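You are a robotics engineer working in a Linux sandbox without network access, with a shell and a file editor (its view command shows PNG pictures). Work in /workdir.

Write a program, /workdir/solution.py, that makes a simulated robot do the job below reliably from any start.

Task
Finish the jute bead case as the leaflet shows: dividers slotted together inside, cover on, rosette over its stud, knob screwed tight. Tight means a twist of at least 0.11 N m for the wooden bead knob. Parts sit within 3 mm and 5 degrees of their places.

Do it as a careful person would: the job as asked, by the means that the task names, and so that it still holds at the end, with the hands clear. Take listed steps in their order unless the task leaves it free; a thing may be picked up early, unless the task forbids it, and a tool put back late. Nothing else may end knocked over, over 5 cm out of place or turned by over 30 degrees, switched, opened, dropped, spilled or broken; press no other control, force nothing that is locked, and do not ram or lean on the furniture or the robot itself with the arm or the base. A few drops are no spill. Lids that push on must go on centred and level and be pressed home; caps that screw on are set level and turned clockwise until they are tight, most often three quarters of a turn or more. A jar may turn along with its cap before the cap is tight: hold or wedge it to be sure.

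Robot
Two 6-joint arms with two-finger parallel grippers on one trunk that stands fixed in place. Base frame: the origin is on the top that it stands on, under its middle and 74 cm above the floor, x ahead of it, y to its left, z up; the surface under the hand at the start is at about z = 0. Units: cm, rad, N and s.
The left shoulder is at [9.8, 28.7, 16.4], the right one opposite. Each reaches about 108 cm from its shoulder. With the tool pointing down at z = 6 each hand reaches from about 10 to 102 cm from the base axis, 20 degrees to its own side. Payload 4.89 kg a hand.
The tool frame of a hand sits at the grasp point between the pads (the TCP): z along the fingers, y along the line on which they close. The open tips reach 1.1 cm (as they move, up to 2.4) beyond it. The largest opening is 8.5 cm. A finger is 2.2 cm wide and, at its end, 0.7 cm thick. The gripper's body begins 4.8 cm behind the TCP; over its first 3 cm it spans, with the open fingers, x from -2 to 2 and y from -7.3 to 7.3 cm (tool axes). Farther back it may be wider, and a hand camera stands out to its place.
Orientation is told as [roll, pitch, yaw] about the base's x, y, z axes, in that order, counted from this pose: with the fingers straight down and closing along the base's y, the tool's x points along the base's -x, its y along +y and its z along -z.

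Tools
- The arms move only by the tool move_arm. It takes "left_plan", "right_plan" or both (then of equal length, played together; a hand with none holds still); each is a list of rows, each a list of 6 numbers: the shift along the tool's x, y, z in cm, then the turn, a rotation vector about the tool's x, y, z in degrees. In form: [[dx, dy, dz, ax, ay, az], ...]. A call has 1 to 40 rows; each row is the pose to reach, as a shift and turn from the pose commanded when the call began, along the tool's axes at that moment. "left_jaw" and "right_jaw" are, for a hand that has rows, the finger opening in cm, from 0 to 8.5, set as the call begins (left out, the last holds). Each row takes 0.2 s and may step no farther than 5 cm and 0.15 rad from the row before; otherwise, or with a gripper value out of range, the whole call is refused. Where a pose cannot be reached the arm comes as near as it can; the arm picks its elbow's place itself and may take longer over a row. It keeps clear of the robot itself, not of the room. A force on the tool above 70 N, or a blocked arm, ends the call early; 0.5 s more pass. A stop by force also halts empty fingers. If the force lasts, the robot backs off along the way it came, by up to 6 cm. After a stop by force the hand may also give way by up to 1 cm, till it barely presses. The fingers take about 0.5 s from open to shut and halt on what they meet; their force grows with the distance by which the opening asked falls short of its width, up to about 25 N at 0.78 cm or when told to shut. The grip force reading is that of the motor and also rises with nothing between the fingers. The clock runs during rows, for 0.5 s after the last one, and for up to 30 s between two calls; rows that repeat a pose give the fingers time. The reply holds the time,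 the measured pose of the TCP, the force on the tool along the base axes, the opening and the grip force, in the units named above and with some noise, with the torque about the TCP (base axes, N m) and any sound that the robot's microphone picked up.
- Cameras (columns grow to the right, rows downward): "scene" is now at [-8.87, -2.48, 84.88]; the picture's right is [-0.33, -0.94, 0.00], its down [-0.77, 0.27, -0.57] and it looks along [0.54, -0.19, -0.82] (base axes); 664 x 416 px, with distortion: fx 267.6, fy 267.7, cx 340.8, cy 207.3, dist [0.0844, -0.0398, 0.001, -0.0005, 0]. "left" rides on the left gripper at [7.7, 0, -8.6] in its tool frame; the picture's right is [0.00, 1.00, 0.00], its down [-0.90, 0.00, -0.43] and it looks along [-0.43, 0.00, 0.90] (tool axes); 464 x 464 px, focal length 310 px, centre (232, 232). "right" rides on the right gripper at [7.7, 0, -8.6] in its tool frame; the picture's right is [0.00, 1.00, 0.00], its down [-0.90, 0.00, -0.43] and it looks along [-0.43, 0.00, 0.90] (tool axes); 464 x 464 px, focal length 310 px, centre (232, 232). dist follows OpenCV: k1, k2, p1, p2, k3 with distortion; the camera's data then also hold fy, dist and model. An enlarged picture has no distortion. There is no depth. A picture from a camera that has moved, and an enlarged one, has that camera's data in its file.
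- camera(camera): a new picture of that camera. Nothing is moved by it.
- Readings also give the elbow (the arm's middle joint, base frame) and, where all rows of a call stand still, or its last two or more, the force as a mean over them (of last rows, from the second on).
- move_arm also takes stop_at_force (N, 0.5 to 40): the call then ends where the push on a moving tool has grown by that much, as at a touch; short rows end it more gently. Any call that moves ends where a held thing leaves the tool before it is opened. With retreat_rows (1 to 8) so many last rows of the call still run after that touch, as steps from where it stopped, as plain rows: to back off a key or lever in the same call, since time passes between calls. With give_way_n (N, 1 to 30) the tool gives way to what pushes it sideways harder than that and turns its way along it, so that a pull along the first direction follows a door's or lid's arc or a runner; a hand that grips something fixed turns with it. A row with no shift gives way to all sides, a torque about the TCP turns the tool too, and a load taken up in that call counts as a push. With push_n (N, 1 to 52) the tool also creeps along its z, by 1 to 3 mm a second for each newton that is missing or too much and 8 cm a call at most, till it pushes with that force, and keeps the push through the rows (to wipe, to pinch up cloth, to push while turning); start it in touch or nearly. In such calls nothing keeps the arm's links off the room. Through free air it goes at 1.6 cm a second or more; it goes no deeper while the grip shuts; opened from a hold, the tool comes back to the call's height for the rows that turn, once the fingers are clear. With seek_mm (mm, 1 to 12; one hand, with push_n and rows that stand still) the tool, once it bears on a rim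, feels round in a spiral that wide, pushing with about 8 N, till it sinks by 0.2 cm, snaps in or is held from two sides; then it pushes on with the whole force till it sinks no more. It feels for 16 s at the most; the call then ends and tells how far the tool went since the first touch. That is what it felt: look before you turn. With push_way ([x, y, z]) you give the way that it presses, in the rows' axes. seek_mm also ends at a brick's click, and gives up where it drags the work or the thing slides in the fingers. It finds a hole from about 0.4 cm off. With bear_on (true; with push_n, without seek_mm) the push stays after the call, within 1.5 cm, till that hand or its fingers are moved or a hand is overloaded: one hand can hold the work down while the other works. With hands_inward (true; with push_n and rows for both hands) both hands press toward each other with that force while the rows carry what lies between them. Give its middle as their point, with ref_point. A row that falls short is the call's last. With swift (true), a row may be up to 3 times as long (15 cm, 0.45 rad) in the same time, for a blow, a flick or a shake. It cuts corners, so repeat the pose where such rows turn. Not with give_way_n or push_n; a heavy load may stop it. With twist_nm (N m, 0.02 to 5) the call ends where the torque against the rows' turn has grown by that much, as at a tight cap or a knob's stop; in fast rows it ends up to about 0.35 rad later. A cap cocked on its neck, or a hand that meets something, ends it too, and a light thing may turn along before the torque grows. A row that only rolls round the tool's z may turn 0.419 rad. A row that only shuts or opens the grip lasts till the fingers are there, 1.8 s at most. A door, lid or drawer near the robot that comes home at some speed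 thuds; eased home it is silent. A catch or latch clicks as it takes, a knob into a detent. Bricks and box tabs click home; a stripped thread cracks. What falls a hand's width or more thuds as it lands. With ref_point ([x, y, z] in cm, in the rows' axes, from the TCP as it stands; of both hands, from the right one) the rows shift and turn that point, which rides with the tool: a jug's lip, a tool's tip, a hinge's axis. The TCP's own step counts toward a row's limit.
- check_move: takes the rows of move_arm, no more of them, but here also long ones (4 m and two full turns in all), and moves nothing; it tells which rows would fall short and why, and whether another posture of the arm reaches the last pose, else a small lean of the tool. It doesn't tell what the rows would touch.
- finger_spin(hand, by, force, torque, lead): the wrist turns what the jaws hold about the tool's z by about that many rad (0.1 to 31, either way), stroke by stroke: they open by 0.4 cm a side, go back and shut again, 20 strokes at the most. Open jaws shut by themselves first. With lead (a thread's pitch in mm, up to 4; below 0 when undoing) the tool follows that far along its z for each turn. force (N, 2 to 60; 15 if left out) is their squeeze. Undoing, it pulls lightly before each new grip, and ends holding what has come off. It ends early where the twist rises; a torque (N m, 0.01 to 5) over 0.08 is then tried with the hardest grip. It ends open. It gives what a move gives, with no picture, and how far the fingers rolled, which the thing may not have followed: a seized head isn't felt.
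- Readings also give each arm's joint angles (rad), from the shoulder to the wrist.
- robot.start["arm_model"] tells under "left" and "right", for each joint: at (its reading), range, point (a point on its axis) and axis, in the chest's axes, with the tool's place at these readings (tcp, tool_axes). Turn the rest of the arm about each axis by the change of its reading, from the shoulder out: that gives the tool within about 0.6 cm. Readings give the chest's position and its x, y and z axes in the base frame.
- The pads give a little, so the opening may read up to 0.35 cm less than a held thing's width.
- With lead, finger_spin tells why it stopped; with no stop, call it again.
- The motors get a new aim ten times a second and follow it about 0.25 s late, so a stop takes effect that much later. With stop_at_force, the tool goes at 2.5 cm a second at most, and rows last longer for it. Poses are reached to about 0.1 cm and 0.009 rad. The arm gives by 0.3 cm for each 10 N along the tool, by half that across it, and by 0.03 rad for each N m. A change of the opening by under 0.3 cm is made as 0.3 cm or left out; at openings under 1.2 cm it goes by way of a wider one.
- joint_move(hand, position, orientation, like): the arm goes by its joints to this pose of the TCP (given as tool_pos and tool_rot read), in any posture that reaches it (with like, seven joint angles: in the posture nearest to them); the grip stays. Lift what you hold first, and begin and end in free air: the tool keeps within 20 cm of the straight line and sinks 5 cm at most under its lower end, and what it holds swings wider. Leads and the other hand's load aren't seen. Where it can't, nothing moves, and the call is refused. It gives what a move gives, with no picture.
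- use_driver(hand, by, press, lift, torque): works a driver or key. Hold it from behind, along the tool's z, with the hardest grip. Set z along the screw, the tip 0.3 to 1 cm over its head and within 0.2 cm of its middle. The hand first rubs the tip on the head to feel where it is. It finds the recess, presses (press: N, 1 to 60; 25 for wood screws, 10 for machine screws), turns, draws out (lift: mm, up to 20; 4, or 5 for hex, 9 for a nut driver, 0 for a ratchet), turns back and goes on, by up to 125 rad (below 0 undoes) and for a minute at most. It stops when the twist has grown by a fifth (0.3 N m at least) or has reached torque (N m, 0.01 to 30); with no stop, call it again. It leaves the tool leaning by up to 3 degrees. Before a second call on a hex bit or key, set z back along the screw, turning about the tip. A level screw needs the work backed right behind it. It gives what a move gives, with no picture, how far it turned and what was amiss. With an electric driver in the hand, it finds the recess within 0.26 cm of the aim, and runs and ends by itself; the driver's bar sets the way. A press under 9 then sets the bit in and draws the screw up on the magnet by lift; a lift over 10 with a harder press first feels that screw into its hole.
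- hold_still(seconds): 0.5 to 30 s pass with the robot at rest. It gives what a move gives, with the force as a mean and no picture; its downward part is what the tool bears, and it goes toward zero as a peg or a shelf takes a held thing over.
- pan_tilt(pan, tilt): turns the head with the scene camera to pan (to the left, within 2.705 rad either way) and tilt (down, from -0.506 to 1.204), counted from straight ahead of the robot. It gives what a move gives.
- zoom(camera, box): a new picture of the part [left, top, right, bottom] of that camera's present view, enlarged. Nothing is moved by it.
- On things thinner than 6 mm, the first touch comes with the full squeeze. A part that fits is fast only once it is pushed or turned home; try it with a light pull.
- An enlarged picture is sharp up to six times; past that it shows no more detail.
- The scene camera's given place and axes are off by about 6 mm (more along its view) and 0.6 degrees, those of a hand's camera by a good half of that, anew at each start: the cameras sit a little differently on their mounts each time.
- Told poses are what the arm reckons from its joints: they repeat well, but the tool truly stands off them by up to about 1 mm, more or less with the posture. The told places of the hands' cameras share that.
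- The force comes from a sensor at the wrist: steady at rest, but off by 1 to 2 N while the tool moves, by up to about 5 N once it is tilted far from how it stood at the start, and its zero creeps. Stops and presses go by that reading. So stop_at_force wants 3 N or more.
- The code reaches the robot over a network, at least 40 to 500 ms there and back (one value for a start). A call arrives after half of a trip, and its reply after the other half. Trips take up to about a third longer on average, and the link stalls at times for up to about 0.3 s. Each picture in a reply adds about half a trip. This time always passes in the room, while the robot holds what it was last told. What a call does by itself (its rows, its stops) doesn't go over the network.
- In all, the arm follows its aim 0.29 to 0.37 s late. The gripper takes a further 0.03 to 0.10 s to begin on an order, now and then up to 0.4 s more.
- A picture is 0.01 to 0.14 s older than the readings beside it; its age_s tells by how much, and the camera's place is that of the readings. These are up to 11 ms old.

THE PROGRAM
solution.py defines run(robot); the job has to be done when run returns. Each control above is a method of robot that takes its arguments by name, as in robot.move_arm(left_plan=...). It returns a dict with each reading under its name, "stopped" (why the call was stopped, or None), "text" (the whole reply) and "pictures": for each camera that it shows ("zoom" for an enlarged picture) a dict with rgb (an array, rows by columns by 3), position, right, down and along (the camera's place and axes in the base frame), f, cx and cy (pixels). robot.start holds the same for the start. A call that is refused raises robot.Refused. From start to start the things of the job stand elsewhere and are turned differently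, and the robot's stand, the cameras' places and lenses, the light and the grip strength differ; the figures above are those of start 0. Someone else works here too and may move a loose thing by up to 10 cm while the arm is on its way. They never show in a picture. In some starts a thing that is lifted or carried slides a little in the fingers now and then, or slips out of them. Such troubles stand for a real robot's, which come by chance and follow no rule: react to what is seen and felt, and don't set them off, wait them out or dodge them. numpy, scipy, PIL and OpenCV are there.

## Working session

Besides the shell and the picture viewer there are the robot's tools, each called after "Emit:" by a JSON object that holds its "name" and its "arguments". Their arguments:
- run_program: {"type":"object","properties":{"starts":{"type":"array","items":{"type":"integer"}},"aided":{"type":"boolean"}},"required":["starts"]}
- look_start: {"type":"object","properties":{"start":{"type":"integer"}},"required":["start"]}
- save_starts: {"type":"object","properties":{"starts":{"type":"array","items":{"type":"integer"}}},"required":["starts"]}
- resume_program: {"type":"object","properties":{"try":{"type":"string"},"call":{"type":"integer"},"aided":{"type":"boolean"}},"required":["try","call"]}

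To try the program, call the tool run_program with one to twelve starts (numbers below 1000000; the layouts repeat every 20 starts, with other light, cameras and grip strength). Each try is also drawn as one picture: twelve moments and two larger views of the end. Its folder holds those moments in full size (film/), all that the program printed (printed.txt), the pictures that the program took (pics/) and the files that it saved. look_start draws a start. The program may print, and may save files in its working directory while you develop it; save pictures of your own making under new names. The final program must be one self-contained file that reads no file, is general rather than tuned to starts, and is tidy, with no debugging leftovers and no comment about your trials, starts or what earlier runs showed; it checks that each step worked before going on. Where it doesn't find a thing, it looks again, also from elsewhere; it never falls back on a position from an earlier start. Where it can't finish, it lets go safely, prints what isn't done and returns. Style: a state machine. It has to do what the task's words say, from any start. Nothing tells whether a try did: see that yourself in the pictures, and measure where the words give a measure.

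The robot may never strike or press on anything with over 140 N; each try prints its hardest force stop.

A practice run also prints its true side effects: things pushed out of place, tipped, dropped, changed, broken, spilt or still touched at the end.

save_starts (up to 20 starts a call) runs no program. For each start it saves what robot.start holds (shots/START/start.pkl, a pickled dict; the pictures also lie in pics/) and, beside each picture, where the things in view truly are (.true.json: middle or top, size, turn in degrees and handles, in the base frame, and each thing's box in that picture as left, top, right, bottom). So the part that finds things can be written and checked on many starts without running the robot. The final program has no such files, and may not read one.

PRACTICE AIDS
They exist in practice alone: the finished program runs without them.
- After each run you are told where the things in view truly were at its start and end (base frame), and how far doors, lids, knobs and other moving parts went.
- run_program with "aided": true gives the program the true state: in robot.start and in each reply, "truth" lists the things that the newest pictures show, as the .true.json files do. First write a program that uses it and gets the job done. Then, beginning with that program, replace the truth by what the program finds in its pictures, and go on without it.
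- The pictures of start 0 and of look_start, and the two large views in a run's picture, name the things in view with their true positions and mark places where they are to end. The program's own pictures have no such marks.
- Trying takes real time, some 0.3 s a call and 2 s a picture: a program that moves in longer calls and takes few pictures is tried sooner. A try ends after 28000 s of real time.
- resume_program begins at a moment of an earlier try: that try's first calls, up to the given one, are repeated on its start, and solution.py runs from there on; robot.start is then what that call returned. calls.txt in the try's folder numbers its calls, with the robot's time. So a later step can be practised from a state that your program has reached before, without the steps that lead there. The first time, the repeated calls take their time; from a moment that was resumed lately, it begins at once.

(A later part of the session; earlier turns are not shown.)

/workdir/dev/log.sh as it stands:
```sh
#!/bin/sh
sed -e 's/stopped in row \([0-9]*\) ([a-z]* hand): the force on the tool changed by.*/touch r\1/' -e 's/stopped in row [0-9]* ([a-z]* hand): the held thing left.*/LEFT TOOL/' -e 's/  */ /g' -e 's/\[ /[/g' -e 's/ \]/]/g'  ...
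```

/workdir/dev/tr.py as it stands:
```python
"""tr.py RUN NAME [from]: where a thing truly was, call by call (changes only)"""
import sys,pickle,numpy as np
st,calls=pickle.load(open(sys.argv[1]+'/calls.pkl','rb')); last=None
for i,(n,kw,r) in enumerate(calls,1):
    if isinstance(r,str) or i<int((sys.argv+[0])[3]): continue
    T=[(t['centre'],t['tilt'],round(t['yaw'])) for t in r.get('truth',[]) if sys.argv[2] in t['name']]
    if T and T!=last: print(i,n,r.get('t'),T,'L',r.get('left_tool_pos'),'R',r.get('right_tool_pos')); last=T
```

Emit:
{"name": "run_program", "arguments": {"starts": [60,61,62,63,64,65,66,67,68,69,70,71], "aided": true}}

```text
start 60: the program ran to its end; ended at 714 s after 290 calls; force stops 0; side effects: none; picture: runs/044_start60/film.png
truly, at the start (base frame, cm): long card divider middle [32.5, 14.0, 2.8], turned 0.0 degrees; long card divider middle [32.5, 19.5, 2.8], turned 0.0 degrees; short card divider middle [32.5, 25.0, 2.8], turned 0.0 degrees; short card divider middle [32.5, 30.5, 2.8], turned 0.0 degrees; short card divider middle [32.5, 36.0, 2.8], turned 0.0 degrees; bead case cover middle [37.9, -20.2, 3.2], turned -102.0 degrees; pierced rosette middle [22.3, -39.0, 1.2], turned 59.0 degrees; wooden bead knob middle [44.6, -36.6, 1.4], turned -9.0 degrees; bead case leaflet middle [59.7, 2.4, 13.3], turned -90.0 degrees; jute bead case middle [32.5, 0.5, 3.5], turned -90.0 degrees; project board middle [32.5, 0.5, 1.4], turned -90.0 degrees
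truly, at the end (base frame, cm): long card divider middle [34.2, 0.4, 3.3], turned -90.0 degrees; long card divider middle [30.8, 0.4, 3.3], turned -90.0 degrees; short card divider middle [32.4, -3.4, 3.3], turned 0.0 degrees; short card divider middle [32.4, 0.5, 3.3], turned 0.0 degrees; short card divider middle [32.5, 4.2, 3.3], turned 0.0 degrees; bead case cover middle [32.5, 0.4, 7.7], turned -89.0 degrees; pierced rosette middle [32.4, 0.4, 8.3], turned -1.0 degrees; wooden bead knob middle [32.5, 0.4, 9.8], turned -46.0 degrees
setbacks 0 | The bead case is finished.

start 61: the program ran to its end; ended at 759 s after 297 calls; force stops 0; side effects: none; picture: runs/044_start61/film.png
truly, at the start (base frame, cm): long card divider middle [32.5, 14.0, 2.8], turned 0.0 degrees; long card divider middle [32.5, 19.5, 2.8], turned 0.0 degrees; short card divider middle [32.5, 25.0, 2.8], turned 0.0 degrees; short card divider middle [32.5, 30.5, 2.8], turned 0.0 degrees; short card divider middle [32.5, 36.0, 2.8], turned 0.0 degrees; bead case cover middle [32.5, -21.0, 3.2], turned -90.0 degrees; pierced rosette middle [21.3, -26.3, 1.3], turned -94.0 degrees; wooden bead knob middle [21.7, -12.9, 1.9], turned 97.0 degrees; bead case leaflet middle [58.9, 0.6, 13.3], turned -98.0 degrees; jute bead case middle [32.5, 0.5, 3.5], turned -90.0 degrees; project board middle [32.5, 0.5, 1.4], turned -90.0 degrees
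truly, at the end (base frame, cm): long card divider middle [34.2, 0.5, 3.3], turned -89.0 degrees; long card divider middle [30.8, 0.5, 3.3], turned -89.0 degrees; short card divider middle [32.6, -3.2, 3.3], turned 1.0 degrees; short card divider middle [32.5, 0.5, 3.3], turned 1.0 degrees; short card divider middle [32.4, 4.3, 3.3], turned 1.0 degrees; bead case cover middle [32.5, 0.5, 7.7], turned -89.0 degrees; pierced rosette middle [32.5, 0.5, 8.3], turned -132.0 degrees; wooden bead knob middle [32.5, 0.5, 9.8], turned 82.0 degrees
setbacks 2 | The bead case is finished.

start 62: the program ran to its end; ended at 801 s after 289 calls; force stops 0; side effects: none; picture: runs/044_start62/film.png
truly, at the start (base frame, cm): long card divider middle [32.5, 9.0, 2.8], turned 0.0 degrees; long card divider middle [32.5, 14.5, 2.8], turned 0.0 degrees; short card divider middle [32.5, 20.0, 2.8], turned 0.0 degrees; short card divider middle [32.5, 25.5, 2.8], turned 0.0 degrees; short card divider middle [32.5, 31.0, 2.8], turned 0.0 degrees; bead case cover middle [32.5, -26.0, 3.2], turned -90.0 degrees; pierced rosette middle [21.3, -38.6, 1.3], turned -51.0 degrees; wooden bead knob middle [19.1, -29.5, 1.1], turned 86.0 degrees; bead case leaflet middle [59.3, -6.5, 13.3], turned -100.0 degrees; jute bead case middle [32.5, -4.5, 3.5], turned -90.0 degrees; project board middle [32.5, -4.5, 1.4], turned -90.0 degrees
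truly, at the end (base frame, cm): long card divider middle [34.2, -4.4, 3.3], turned -89.0 degrees; long card divider middle [30.8, -4.5, 3.3], turned -89.0 degrees; short card divider middle [32.5, -8.3, 3.3], turned 0.0 degrees; short card divider middle [32.5, -4.5, 3.3], turned 0.0 degrees; short card divider middle [32.5, -0.6, 3.3], turned 0.0 degrees; bead case cover middle [32.5, -4.5, 7.7], turned -89.0 degrees; pierced rosette middle [32.6, -4.5, 8.3], turned -113.0 degrees; wooden bead knob middle [32.5, -4.5, 9.8], turned 96.0 degrees; jute bead case middle [32.5, -4.5, 3.5], turned -89.0 degrees; bead case leaflet middle [59.3, -6.5, 13.3], turned -100.0 degrees
setbacks 0 | The bead case is finished.

start 63: the program ran to its end; ended at 818 s after 303 calls; force stops 0; side effects: none; picture: runs/044_start63/film.png
truly, at the start (base frame, cm): long card divider middle [32.5, 14.0, 2.8], turned 0.0 degrees; long card divider middle [32.5, 19.5, 2.8], turned 0.0 degrees; short card divider middle [32.5, 25.0, 2.8], turned 0.0 degrees; short card divider middle [32.5, 30.5, 2.8], turned 0.0 degrees; short card divider middle [32.5, 36.0, 2.8], turned 0.0 degrees; bead case cover middle [34.3, -19.8, 3.2], turned 76.0 degrees; pierced rosette middle [12.5, -25.4, 0.5], turned 142.0 degrees; wooden bead knob middle [44.7, -32.8, 1.4], turned -113.0 degrees; bead case leaflet middle [58.4, 0.7, 13.3], turned -98.0 degrees; jute bead case middle [32.5, 0.5, 3.5], turned -90.0 degrees; project board middle [32.5, 0.5, 1.4], turned -90.0 degrees
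truly, at the end (base frame, cm): long card divider middle [34.2, 0.5, 3.3], turned -90.0 degrees; long card divider middle [30.8, 0.5, 3.3], turned -89.0 degrees; short card divider middle [32.5, -3.3, 3.3], turned 0.0 degrees; short card divider middle [32.5, 0.5, 3.3], turned 0.0 degrees; short card divider middle [32.5, 4.3, 3.3], turned 0.0 degrees; bead case cover middle [32.5, 0.5, 7.7], turned 91.0 degrees; pierced rosette middle [32.5, 0.5, 8.3], turned 123.0 degrees; wooden bead knob middle [32.5, 0.5, 9.8], turned -123.0 degrees
setbacks 1 | The bead case is finished.

start 64: the program ran to its end; ended at 856 s after 323 calls; force stops 0; side effects: none; picture: runs/044_start64/film.png
truly, at the start (base frame, cm): long card divider middle [27.5, 19.0, 2.8], turned 0.0 degrees; long card divider middle [27.5, 24.5, 2.8], turned 0.0 degrees; short card divider middle [27.5, 30.0, 2.8], turned 0.0 degrees; short card divider middle [27.5, 35.5, 2.8], turned 0.0 degrees; short card divider middle [27.5, 41.0, 2.8], turned 0.0 degrees; bead case cover middle [31.4, -15.3, 3.2], turned 2.0 degrees; pierced rosette middle [17.1, -29.6, 1.4], turned -71.0 degrees; wooden bead knob middle [35.8, -29.2, 1.9], turned 99.0 degrees; bead case leaflet middle [51.4, 6.7, 13.3], turned -90.0 degrees; jute bead case middle [27.5, 5.5, 3.5], turned -90.0 degrees; project board middle [27.5, 5.5, 1.4], turned -90.0 degrees
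truly, at the end (base frame, cm): long card divider middle [29.2, 5.6, 3.3], turned -90.0 degrees; long card divider middle [25.8, 5.6, 3.3], turned -90.0 degrees; short card divider middle [27.4, 1.8, 3.3], turned 0.0 degrees; short card divider middle [27.4, 5.6, 3.3], turned 0.0 degrees; short card divider middle [27.5, 9.5, 3.3], turned 0.0 degrees; bead case cover middle [27.5, 5.6, 7.7], turned 90.0 degrees; pierced rosette middle [27.6, 5.7, 8.3], turned -120.0 degrees; wooden bead knob middle [27.5, 5.6, 9.8], turned -16.0 degrees; light switch rocker middle [68.5, -47.0, 45.3], turned to 7.0 degrees (shut -7.0, open 7.0); bead case leaflet middle [51.4, 6.7, 13.3], turned -90.0 degrees; jute bead case middle [27.5, 5.6, 3.5], turned -90.0 degrees; project board middle [27.5, 5.5, 1.4], turned -90.0 degrees
truly, parts that move: light switch rocker turns from -7 (shut) to 7 (open) degrees: 7 at the start, 7 to 7 on the way, 7 at the end
setbacks 0 | The bead case is finished.

start 65: the program ran to its end; ended at 696 s after 278 calls; force stops 0; side effects: none; picture: runs/044_start65/film.png
truly, at the start (base frame, cm): long card divider middle [32.5, 14.0, 2.8], turned 0.0 degrees; long card divider middle [32.5, 19.5, 2.8], turned 0.0 degrees; short card divider middle [32.5, 25.0, 2.8], turned 0.0 degrees; short card divider middle [32.5, 30.5, 2.8], turned 0.0 degrees; short card divider middle [32.5, 36.0, 2.8], turned 0.0 degrees; bead case cover middle [32.5, -21.0, 3.2], turned -90.0 degrees; pierced rosette middle [21.6, -36.2, 1.4], turned -119.0 degrees; wooden bead knob middle [42.5, -22.4, 1.9], turned 145.0 degrees; bead case leaflet middle [59.0, -10.1, 13.3], turned -88.0 degrees; jute bead case middle [32.5, 0.5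, 3.5], turned -90.0 degrees; project board middle [32.5, 0.5, 1.4], turned -90.0 degrees
truly, at the end (base frame, cm): long card divider middle [34.3, 0.5, 3.3], turned -90.0 degrees; long card divider middle [30.8, 0.5, 3.3], turned -90.0 degrees; short card divider middle [32.6, -3.3, 3.3], turned -1.0 degrees; short card divider middle [32.6, 0.5, 3.3], turned -1.0 degrees; short card divider middle [32.6, 4.3, 3.3], turned 0.0 degrees; bead case cover middle [32.5, 0.4, 7.7], turned -90.0 degrees; pierced rosette middle [32.6, 0.4, 8.3], turned -136.0 degrees; wooden bead knob middle [32.5, 0.4, 9.8], turned 93.0 degrees; bead case leaflet middle [59.0, -10.1, 13.3], turned -88.0 degrees
setbacks 0 | The bead case is finished.

start 66: the program ran to its end; ended at 647 s after 278 calls; force stops 0; side effects: none; picture: runs/044_start66/film.png
truly, at the start (base frame, cm): long card divider middle [32.5, 4.0, 2.8], turned 0.0 degrees; long card divider middle [32.5, 9.5, 2.8], turned 0.0 degrees; short card divider middle [32.5, 15.0, 2.8], turned 0.0 degrees; short card divider middle [32.5, 20.5, 2.8], turned 0.0 degrees; short card divider middle [32.5, 26.0, 2.8], turned 0.0 degrees; bead case cover middle [36.8, -28.8, 3.2], turned -45.0 degrees; pierced rosette middle [22.6, -36.5, 1.4], turned -90.0 degrees; wooden bead knob middle [42.9, -46.8, 1.9], turned -156.0 degrees; bead case leaflet middle [59.8, -4.9, 13.3], turned -89.0 degrees; jute bead case middle [32.5, -9.5, 3.5], turned -90.0 degrees
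truly, at the end (base frame, cm): long card divider middle [34.2, -9.4, 3.3], turned -90.0 degrees; long card divider middle [30.7, -9.4, 3.3], turned -90.0 degrees; short card divider middle [32.4, -13.2, 3.3], turned 0.0 degrees; short card divider middle [32.4, -9.4, 3.3], turned 0.0 degrees; short card divider middle [32.5, -5.5, 3.3], turned 0.0 degrees; bead case cover middle [32.4, -9.4, 7.7], turned -89.0 degrees; pierced rosette middle [32.5, -9.4, 8.3], turned -108.0 degrees; wooden bead knob middle [32.4, -9.4, 9.8], turned 152.0 degrees; jute bead case middle [32.4, -9.4, 3.5], turned -90.0 degrees; project board middle [32.5, -9.5, 1.4], turned -90.0 degrees
setbacks 0 | The bead case is finished.

start 67: the program ran to its end; ended at 4357 s after 1933 calls; force stops 0; side effects: none; picture: runs/044_start67/film.png
truly, at the start (base frame, cm): long card divider middle [32.5, 9.0, 2.8], turned 0.0 degrees; long card divider middle [32.5, 14.5, 2.8], turned 0.0 degrees; short card divider middle [32.5, 20.0, 2.8], turned 0.0 degrees; short card divider middle [32.5, 25.5, 2.8], turned 0.0 degrees; short card divider middle [32.5, 31.0, 2.8], turned 0.0 degrees; bead case cover middle [38.1, -23.9, 3.2], turned -81.0 degrees; pierced rosette middle [21.8, -36.6, 1.4], turned 131.0 degrees; wooden bead knob middle [40.2, -46.0, 1.1], turned -177.0 degrees; bead case leaflet middle [59.9, 6.0, 13.3], turned -94.0 degrees; jute bead case middle [32.5, -4.5, 3.5], turned -90.0 degrees
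truly, at the end (base frame, cm): long card divider middle [34.2, -4.5, 3.3], turned -90.0 degrees; long card divider middle [32.5, 6.3, 2.2], turned -7.0 degrees; short card divider middle [32.5, 20.0, 2.8], turned 0.0 degrees; short card divider middle [32.5, 25.5, 2.8], turned 0.0 degrees; short card divider middle [32.5, 31.0, 2.8], turned 0.0 degrees; bead case cover middle [38.1, -23.9, 3.2], turned -81.0 degrees; pierced rosette middle [21.8, -36.6, 1.4], turned 131.0 degrees; wooden bead knob middle [40.2, -46.0, 1.1], turned -177.0 degrees; jute bead case middle [32.5, -4.5, 3.5], turned -90.0 degrees; bead case leaflet middle [59.9, 6.0, 13.3], turned -94.0 degrees
setbacks 12 | Not done: long divider, short divider, short divider, short divider, cover, rosette, knob.

start 68: the program ran to its end; ended at 725 s after 286 calls; force stops 0; side effects: none; picture: runs/044_start68/film.png
truly, at the start (base frame, cm): long card divider middle [32.5, 14.0, 2.8], turned 0.0 degrees; long card divider middle [32.5, 19.5, 2.8], turned 0.0 degrees; short card divider middle [32.5, 25.0, 2.8], turned 0.0 degrees; short card divider middle [32.5, 30.5, 2.8], turned 0.0 degrees; short card divider middle [32.5, 36.0, 2.8], turned 0.0 degrees; bead case cover middle [36.5, -20.4, 3.2], turned -63.0 degrees; pierced rosette middle [20.7, -38.2, 1.1], turned 170.0 degrees; wooden bead knob middle [19.2, -19.7, 1.1], turned 82.0 degrees; bead case leaflet middle [59.8, -4.4, 13.3], turned -90.0 degrees; jute bead case middle [32.5, 0.5, 3.5], turned -90.0 degrees; project board middle [32.5, 0.5, 1.4], turned -90.0 degrees
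truly, at the end (base frame, cm): long card divider middle [34.2, 0.5, 3.3], turned -89.0 degrees; long card divider middle [30.8, 0.5, 3.3], turned -89.0 degrees; short card divider middle [32.6, -3.3, 3.3], turned 1.0 degrees; short card divider middle [32.5, 0.4, 3.3], turned 0.0 degrees; short card divider middle [32.5, 4.3, 3.3], turned 1.0 degrees; bead case cover middle [32.5, 0.5, 7.7], turned -89.0 degrees; pierced rosette middle [32.5, 0.6, 8.3], turned 117.0 degrees; wooden bead knob middle [32.5, 0.5, 9.8], turned 121.0 degrees; light switch rocker middle [73.5, -52.0, 45.3], turned to 7.0 degrees (shut -7.0, open 7.0)
truly, parts that move: light switch rocker turns from -7 (shut) to 7 (open) degrees: 7 at the start, 7 to 7 on the way, 7 at the end
setbacks 0 | The bead case is finished.

start 69: the program ran to its end; ended at 776 s after 308 calls; force stops 0; side effects: none; picture: runs/044_start69/film.png
truly, at the start (base frame, cm): long card divider middle [32.5, 14.0, 2.8], turned 0.0 degrees; long card divider middle [32.5, 19.5, 2.8], turned 0.0 degrees; short card divider middle [32.5, 25.0, 2.8], turned 0.0 degrees; short card divider middle [32.5, 30.5, 2.8], turned 0.0 degrees; short card divider middle [32.5, 36.0, 2.8], turned 0.0 degrees; bead case cover middle [36.7, -19.7, 3.2], turned -109.0 degrees; pierced rosette middle [22.6, -31.3, 1.4], turned 119.0 degrees; wooden bead knob middle [36.7, -32.1, 1.9], turned 66.0 degrees; bead case leaflet middle [59.3, -8.1, 13.3], turned -90.0 degrees; jute bead case middle [32.5, 0.5, 3.5], turned -90.0 degrees; project board middle [32.5, 0.5, 1.4], turned -90.0 degrees
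truly, at the end (base frame, cm): long card divider middle [34.2, 0.5, 3.3], turned -90.0 degrees; long card divider middle [30.8, 0.5, 3.3], turned -90.0 degrees; short card divider middle [32.5, -3.3, 3.3], turned 0.0 degrees; short card divider middle [32.5, 0.5, 3.3], turned 0.0 degrees; short card divider middle [32.5, 4.3, 3.3], turned 0.0 degrees; bead case cover middle [32.5, 0.5, 7.7], turned -89.0 degrees; pierced rosette middle [32.5, 0.5, 8.3], turned 121.0 degrees; wooden bead knob middle [32.5, 0.5, 9.8], turned 69.0 degrees; bead case leaflet middle [59.3, -8.1, 13.3], turned -90.0 degrees
setbacks 1 | The bead case is finished.

start 70: the program ran to its end; ended at 784 s after 285 calls; force stops 0; side effects: none; picture: runs/044_start70/film.png
truly, at the start (base frame, cm): long card divider middle [32.5, 4.0, 2.8], turned 0.0 degrees; long card divider middle [32.5, 9.5, 2.8], turned 0.0 degrees; short card divider middle [32.5, 15.0, 2.8], turned 0.0 degrees; short card divider middle [32.5, 20.5, 2.8], turned 0.0 degrees; short card divider middle [32.5, 26.0, 2.8], turned 0.0 degrees; bead case cover middle [32.5, -31.0, 3.2], turned -90.0 degrees; pierced rosette middle [31.3, -49.3, 1.1], turned 96.0 degrees; wooden bead knob middle [38.5, -43.3, 1.9], turned -77.0 degrees; bead case leaflet middle [58.6, -15.1, 13.3], turned -95.0 degrees
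truly, at the end (base frame, cm): long card divider middle [34.2, -9.7, 3.3], turned -89.0 degrees; long card divider middle [30.8, -9.7, 3.3], turned -90.0 degrees; short card divider middle [32.5, -13.5, 3.3], turned 0.0 degrees; short card divider middle [32.5, -9.7, 3.3], turned 1.0 degrees; short card divider middle [32.5, -5.9, 3.3], turned 1.0 degrees; bead case cover middle [32.5, -9.7, 7.7], turned -89.0 degrees; pierced rosette middle [32.5, -9.7, 8.3], turned -175.0 degrees; wooden bead knob middle [32.5, -9.7, 9.8], turned -67.0 degrees; bead case leaflet middle [58.6, -15.1, 13.3], turned -95.0 degrees; jute bead case middle [32.5, -9.7, 3.5], turned -90.0 degrees; project board middle [32.5, -9.7, 1.4], turned -90.0 degrees
setbacks 0 | The bead case is finished.

start 71: the program ran to its end; ended at 728 s after 350 calls; force stops 0; side effects: none; picture: runs/044_start71/film.png
truly, at the start (base frame, cm): long card divider middle [32.5, 14.0, 2.8], turned 0.0 degrees; long card divider middle [32.5, 19.5, 2.8], turned 0.0 degrees; short card divider middle [32.5, 25.0, 2.8], turned 0.0 degrees; short card divider middle [32.5, 30.5, 2.8], turned 0.0 degrees; short card divider middle [32.5, 36.0, 2.8], turned 0.0 degrees; bead case cover middle [30.7, -19.1, 3.2], turned 71.0 degrees; pierced rosette middle [14.9, -27.3, 0.5], turned -15.0 degrees; wooden bead knob middle [42.4, -30.8, 1.9], turned -40.0 degrees; bead case leaflet middle [58.9, 10.2, 13.3], turned -90.0 degrees; jute bead case middle [32.5, 0.5, 3.5], turned -90.0 degrees; project board middle [32.5, 0.5, 1.4], turned -90.0 degrees
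truly, at the end (base frame, cm): long card divider middle [34.2, 0.6, 3.3], turned -90.0 degrees; long card divider middle [30.8, 0.6, 3.3], turned -90.0 degrees; short card divider middle [32.5, -3.2, 3.3], turned 0.0 degrees; short card divider middle [32.5, 0.5, 3.3], turned 0.0 degrees; short card divider middle [32.5, 4.4, 3.3], turned 0.0 degrees; bead case cover middle [32.5, 0.6, 7.7], turned 91.0 degrees; pierced rosette middle [32.6, 0.7, 8.3], turned -7.0 degrees; wooden bead knob middle [32.5, 0.6, 9.8], turned -51.0 degrees; bead case leaflet middle [58.9, 10.2, 13.3], turned -90.0 degrees; light switch rocker middle [73.5, -52.0, 45.3], turned to 7.0 degrees (shut -7.0, open 7.0)
truly, parts that move: light switch rocker turns from -7 (shut) to 7 (open) degrees: 7 at the start, 7 to 7 on the way, 7 at the end
setbacks 1 | The bead case is finished.
```

```bash
cd /workdir; python3 dev/story.py runs/044_start6[1379] runs/044_start71 | cut -c1-700; python3 dev/tr.py runs/044_start67 long | tail -8 | cut -c1-200
```

```text
== 044_start61 long=0.7
 !long is not seen in hand! !long is not seen in its place! long=0.3 short=0.7 short=0.8 short=0.5 cover=0.5 rosette=1.4 knob=0.4
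 The bead case is finished.
== 044_start63 long=0.5
 !long slipped left hand! search#81 (32.5 19.5 2.8 t3 y-180) long=0.2 short=0.7 short=0.6 short=0.8 cover=0.6 rosette=0.8 knob=0.6
 The bead case is finished.
== 044_start67 long=0.6
 !long slipped left hand! search#84 !long was not found! search#327 (41.8 -22.4 1.7 t98 y100 ERR17.9) shove#478 !no hand can get at long divider! search#494 (34.2 -23.8 1.6 t101 y-81 ERR19.3) shove#509 search#523 !long was not found! search#763 (32.5 6.5 2.2 t88 y-5) shove#1003 !no hand can get at long divider! search#1019 (32.5 6.4 2.2 t89 y174) shove#1040 !no hand can get at long divider! search#1048 !long was not found! search#1308 (28.7 6.8 2.1 t90 y174 ERR3.8) !long is no longer where it was seen! search#1392 !long was not found! search#1617 !long was not found! search#1850 (32.2 6.5 2.7 t87 y-6 ERR0.5) !long is no longer where it was seen! (32.5 6.5 2.2 t88 y-5) shove#1928 !no hand can
== 044_start69 long=0.5 long=0.3 short=0.5 short=0.3 short=0.8
 !cover is no longer where it was seen! (34.6 -20.5 3.4 t0 y71 ERR0.9) cover=0.7 rosette=1.4 knob=0.5
 The bead case is finished.
== 044_start71 long=0.7 long=1.0 short=0.7 short=0.5 short=1.0 cover=1.0
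 !fingers did not get hold of rosette! search#244 (14.3 -18.2 0.6 t1 y0) rosette=1.6 knob=1.3
 The bead case is finished.
53 move_arm 127.2 [([32.5, 9.0, 8.7], 0, 0), ([32.5, 14.5, 2.8], 0, 0)] L [32.52, 9.01, 11.52] R [10.69, -24.72, 26.63]
55 move_arm 132.2 [([34.3, -4.4, 8.7], 1, -90), ([32.5, 14.5, 2.8], 0, 0)] L [34.27, -4.47, 11.49] R [10.7, -24.72, 26.63]
56 check_move None [([34.3, -4.4, 8.8], 1, -90), ([32.5, 14.5, 2.8], 0, 0)] L None R None
61 move_arm 146.2 [([34.3, -4.4, 8.7], 0, -90), ([32.5, 14.5, 2.8], 0, 0)] L [34.27, -4.48, 11.48] R [29.1, -12.55, 20.57]
62 move_arm 147.7 [([34.3, -4.5, 8.8], 0, -90), ([32.5, 14.5, 2.8], 0, 0)] L [34.26, -4.56, 11.59] R [29.1, -12.55, 20.57]
63 move_arm 153.0 [([34.2, -4.5, 3.3], 0, -90), ([32.5, 14.5, 2.8], 0, 0)] L [34.24, -4.54, 6.06] R [29.1, -12.55, 20.57]
80 move_arm 187.9 [([34.2, -4.5, 3.3], 0, -90), ([32.5, 14.5, 8.7], 0, 0)] L [32.51, 14.46, 11.43] R [29.1, -12.55, 20.57]
82 move_arm 191.2 [([34.2, -4.5, 3.3], 0, -90), ([32.5, 6.3, 2.2], 88, -7)] L [32.64, 3.76, 11.49] R [29.1, -12.55, 20.57]
```

```bash
cd /workdir; W=190 dev/log.sh runs/044_start67 | awk '/Setback/{c++} c>=1' | head -30
```

```text
Setback: the long divider slipped out of the left hand
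[note_drop] [search]  #92 f18 spot [46, 43, 36, 36, 33, 32] long x3 sup 0.60 st 0.15 [30 47 25]/[91 99 55] UNSEEN sc 47 [36.37 -4.24 5.54] tilt 78.0 yaw 89.7 ERR [2.17 0.26 2.24] T 0 yaw -90
 #98 f19 spot [30, 22, 20, 19, 18, 17] long x2 sup 0.54 st 0.17 [28 45]/[94 101] UNSEEN sc 30 [35.86 -4.58 5.82] tilt 113.0 yaw 89.8 ERR [1.66 -0.08 2.52] T 0 yaw -90
 #101 f20 spot [33, 31, 14, 3] long x3 sup 0.51 st 0.25 [22 47 30]/[96 100 82] UNSEEN sc 34 [35.81 -4.58 6.06] tilt 118.9 yaw 89.8 ERR [1.61 -0.08 2.76] T 0 yaw -90
 #104 f21 spot [40, 37, 22, 21, -4] long x4 sup 0.51 st 0.29 [22 46 31 30]/[97 100 82 85] UNSEEN sc 40 [35.81 -4.58 6.06] tilt 119.1 yaw 89.7 ERR [1.61 -0.08 2.76] T 0 yaw -90
 #112 f22 spot [45, 37, 33, 32, 31, 29] long x2 sup 0.67 st 0.21 [49 40]/[104 87] UNSEEN sc 45 [35.76 -4.68 5.42] tilt 107.0 yaw 89.8 ERR [1.56 -0.18 2.12] T 0 yaw -90
 #115 f23 spot [54, 19, 18, 18, 9, 9] long x3 sup 0.66 st 0.38 [49 40 37]/[104 87 85] UNSEEN sc 54 [35.76 -4.67 5.42] tilt 106.9 yaw 89.8 ERR [1.56 -0.17 2.12] T 0 yaw -90
 #118 f24 spot [56, 35, 34, 32, 31, 30] long x4 sup 0.57 st 0.31 [49 40 37 20]/[104 87 85 91] UNSEEN sc 56 [35.76 -4.66 5.43] tilt 107.0 yaw 89.8 ERR [1.56 -0.16 2.13] T 0 yaw -90
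 #127 f25 spot [45, 42, 41, 36, 33, 32] long x3 sup 0.54 st 0.00 [34 40 17]/[91 95 57] UNSEEN sc 45 [36.16 -4.61 5.91] tilt 117.7 yaw 90.0 ERR [1.96 -0.11 2.61] T 0 yaw -90
 #131 f26 spot [30, 26, -9, -10] long x2 sup 0.58 st 0.29 [41 39]/[100 96] UNSEEN sc 30 [35.86 -4.26 6.47] tilt 135.2 yaw 89.7 ERR [1.66 0.24 3.17] T 0 yaw -90
 #134 f27 spot [23, 21, 20, 18, 18, 17] long x3 sup 0.48 st 0.33 [40 40 15]/[105 93 81] UNSEEN sc 23 [35.86 -4.62 6.48] tilt 44.7 yaw 89.7 ERR [1.66 -0.12 3.18] T 0 yaw -90
 #140 f28 spot [3, 0, -1, -6, -6, -13] long x2 sup 0.49 st 0.63 [25 36]/[80 99] UNSEEN sc 4 [35.8 -4.56 5.46] tilt 119.2 yaw 89.7 ERR [1.6 -0.06 2.16] T 0 yaw -90
 #151 f29 spot [59, 52, 51, 48, 48, 48] long x3 sup 0.79 st 0.29 [44 37 19]/[66 47 66] UNSEEN sc 59 [35.43 -4.46 3.87] tilt 41.3 yaw -90.6 ERR [1.23 0.04 0.57] T 0 yaw -90
 #160 f30 spot [5, 2, -1, -2, -3, -8] long x2 sup 0.50 st 0.48 [36 18]/[85 66] UNSEEN sc 6 [35.79 -4.81 3.92] tilt 51.0 yaw -90.3 ERR [1.59 -0.31 0.62] T 0 yaw -90
 #163 f31 spot [20, 16, -2, -11, -11] long x3 sup 0.56 st 0.41 [35 19 23]/[90 68 42] UNSEEN sc 21 [35.62 -4.46 4.1] tilt 58.3 yaw -90.3 ERR [1.42 0.04 0.8] T 0 yaw -90
 #166 f32 spot [47, 41, 38, 35, 0, -19] long x4 sup 0.62 st 0.28 [23 32 25 32]/[72 78 44 64] UNSEEN sc 48 [36.15 -4.43 4.43] tilt 109.7 yaw -90.4 ERR [1.95 0.07 1.13] T 0 yaw -90
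 #170 f33 spot [45, 38, -3] long x2 sup 0.68 st 0.20 [39 51]/[85 103] UNSEEN sc 46 [35.63 -4.38 5.97] tilt 90.6 yaw -90.2 ERR [1.43 0.12 2.67] T 0 yaw -90
 #173 f34 spot [47, 32, 30, 15, -5, -6] long x3 sup 0.59 st 0.25 [40 50 28]/[85 103 99] UNSEEN sc 48 [35.63 -4.39 5.98] tilt 90.3 yaw -90.2 ERR [1.43 0.11 2.68] T 0 yaw -90
 #176 f35 spot [47, 28, 26, 10, 1, 0] long x4 sup 0.53 st 0.27 [37 50 29 22]/[84 103 99 83] UNSEEN sc 47 [35.64 -4.39 5.99] tilt 90.0 yaw -90.2 ERR [1.44 0.11 2.69] T 0 yaw -90
 #186 f36 spot [27, 26, 26, 25, 25, 24] long x3 sup 0.47 st 0.39 [21 24 33]/[79 85 75] UNSEEN sc 27 [34.73 14.97 3.57] tilt 164.8 yaw 179.7 ERR [2.23 8.67 1.37] T 88 yaw -7
 #197 f37 spot [54, 54, 53, 52, 52, 52] long x3 sup 0.54 st 0.00 [36 17 48]/[101 101 68] UNSEEN sc 54 [19.95 16.98 1.81] tilt 58.0 yaw -90.1 ERR [-12.55 10.68 -0.39] T 88 yaw -7
 #203 f38 spot [17, 17, 17, 16, 16, 16] long x2 sup 0.42 st 0.00 [30 18]/[74 88] UNSEEN sc 18 [20.36 23.82 2.36] tilt 35.6 yaw -90.2 ERR [-12.14 17.52 0.16] T 88 yaw -7
 #207 f39 spot [14, 14, 14, 14, 14, 12] long x2 sup 0.42 st 0.00 [15 25]/[77 58] UNSEEN sc 15 [20.32 14.03 2.26] tilt 36.2 yaw -90.1 ERR [-12.18 7.73 0.06] T 88 yaw -7
 #216 f40 spot [46, 46, 46, 46, 45, 45] long x3 sup 0.53 st 0.00 [29 22 51]/[83 87 106] UNSEEN sc 47 [42.04 -24.02 2.44] tilt 77.8 yaw -80.6 ERR [7.84 -19.52 -0.86] T 0 yaw -90
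 #222 f41 spot [34, 28, 26, 22, 18, 7] long x2 sup 0.55 st 0.00 [46 28]/[105 88] UNSEEN sc 34 [41.99 -23.75 2.19] tilt 83.3 yaw -80.6 ERR [7.79 -19.25 -1.11] T 0 yaw -90
 #225 f42 spot [45, 40, 39, 29, 17, 11] long x3 sup 0.53 st 0.00 [46 27 28]/[106 89 81] UNSEEN sc 46 [41.99 -23.76 2.19] tilt 84.2 yaw -80.6 ERR [7.79 -19.26 -1.11] T 0 yaw -90
 #228 f43 spot [47, 39, 38, 29, 13, 9] long x4 sup 0.48 st 0.00 [45 28 28 17]/[106 89 81 73] UNSEEN sc 47 [41.98 -23.76 2.19] tilt 84.3 yaw -80.6 ERR [7.78 -19.26 -1.11] T 0 yaw -90
 #232 f44 spot [26, 25, 24, 21, 20, 9] long x2 sup 0.55 st 0.00 [37 20]/[87 63] UNSEEN sc 27 [41.89 -23.53 2.76] tilt 91.9 yaw -80.6 ERR [7.69 -19.03 -0.54] T 0 yaw -90
 #235 f45 spot [46, 43, 43, 42, 9, 8] long x3 sup 0.57 st 0.00 [36 39 28]/[88 84 90] UNSEEN sc 46 [41.86 -23.23 2.31] tilt 95.4 yaw -80.5 ERR [7.66 -18.73 -0.99] T 0 yaw -90
 #240 f46 spot [50, 46, 44, 40, 32, 30] long x4 sup 0.52 st 0.00 [31 40 35 18]/[81 85 76 97] UNSEEN sc 51 [41.8 -22.74 2.13] tilt 96.9 yaw -80.6 ERR [7.6 -18.24 -1.17] T 0 yaw -90
```

```bash
cd /workdir; ls runs/044_start67/pics | sed -n 1,400p | grep png | awk -F_ '$1>=20 && $1<=45' | tr '\n' ' '; cat dev/lib.py; cat dev/sheet.py
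```

```text
021_right.png 025_right.png 029_right.png 036_left.png 041_left.png 045_left.png import sys,glob,pickle,time,types
sys.path.insert(0,'/workdir/dev')
def source(upto='99'):
    return ''.join(open(f).read() for f in sorted(glob.glob('/workdir/dev/src/*.py')) if f.split('/')[-1][:2]<=upto)
def load(g,upto='99'):
    open('/tmp/sol_dev.py','w').write(source(upto)); sys.path.insert(0,'/tmp')
    import sol_dev; g.update({k:v for k,v in vars(sol_dev).items() if not k.startswith('__')}); g['S']=sol_dev
    sol_dev.np.set_printoptions(precision=3,suppress=True,linewidth=200)
import numpy as np, cv2
def overlay(shot,items,edges=None,scale=1):
    im=cv2.resize(shot.rgb,None,fx=scale,fy=scale,interpolation=cv2.INTER_CUBIC)
    if edges is not None:
        e=shot.edge_map(edges)
        for (u,v),w in zip(e.points[:-1],e.weight): im[min(int((v+.5)*scale),im.shape[0]-1),min(int((u+.5)*scale),im.shape[1]-1)]=(0,int(255*w),255)
    for shape,pose in items:
        n,p,a,g,q,c,l=shot.match(shape,pose[None],0.04)
        for (u,v),qq in zip((shot.project(p@shot.squeeze[:3,:3].T+shot.squeeze[:3,3])[0]+.5)*scale-.5,q/np.maximum(l,1e-6)): cv2.circle(im,(int(u*16),int(v*16)),22,(0,255,0) if qq>.3 else (255,0,0),-1,cv2.LINE_AA,4)
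    return im
def save(ims,out,cols=4,size=None):
    if size: ims=[cv2.resize(i,(size,size*i.shape[0]//i.shape[1]),interpolation=cv2.INTER_AREA) for i in ims]
    h=max(i.shape[0] for i in ims); w=max(i.shape[1] for i in ims)
    S=np.zeros((h*((len(ims)+cols-1)//cols),w*min(cols,len(ims)),3),np.uint8)
    for k,i in enumerate(ims): S[(k//cols)*h:(k//cols)*h+i.shape[0],(k%cols)*w:(k%cols)*w+i.shape[1]]=i
    cv2.imwrite(out,S[...,::-1])
def sub(f,a,b):
    f=glob.glob(f'/workdir/dev/src/{f}*')[0] if f.isdigit() else f
    s=open(f).read(); assert s.count(a)==1,(f,a,s.count(a)); open(f,'w').write(s.replace(a,b))
def between(f,a,b,new):
    f=glob.glob(f'/workdir/dev/src/{f}*')[0] if f.isdigit() else f
    s=open(f).read(); i=s.index(a); j=s.index(b,i) if b else len(s); open(f,'w').write(s[:i]+new+s[j:])
def shots_of(d):
    import sol_dev as S; out=[]
    for s in d['shots']:
        c=s['camera']; sh=S.Shot(dict(right=c[:3,0],down=c[:3,1],along=c[:3,2],position=c[:3,3],f=s['f'],cx=s['centre'][0]+.5,cy=s['centre'][1]+.5,rgb=s['rgb'] if 'rgb' in s else cv2.imdecode(s['jpg'],1)[...,::-1].copy()),cast=s.get('cast',0),screens=s['screens']); sh.depth=np.float32(s['depth']); sh.squeeze=s.get('squeeze',np.eye(4)); out.append(sh)
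    return out
def true(d,name): return [t for t in d['truth'] if name in t['name']]
import sys
from PIL import Image, ImageDraw
def sheet(files,out,cols=3,size=None):
    ims=[Image.open(f).convert('RGB') for f in files]
    if size: ims=[im.resize((size,int(im.height*size/im.width)),Image.LANCZOS) for im in ims]
    w=max(i.width for i in ims); h=max(i.height for i in ims)
    rows=(len(ims)+cols-1)//cols
    S=Image.new('RGB',(w*min(cols,len(ims)),h*rows))
    for k,(im,f) in enumerate(zip(ims,files)):
        ImageDraw.Draw(im).text((3,3),f.split('/')[-1],fill=(0,255,0))
        S.paste(im,((k%cols)*w,(k//cols)*h))
    S.save(out)
if __name__=='__main__':
    sheet(sys.argv[4:],sys.argv[1],int(sys.argv[2]),int(sys.argv[3]) or None)
```

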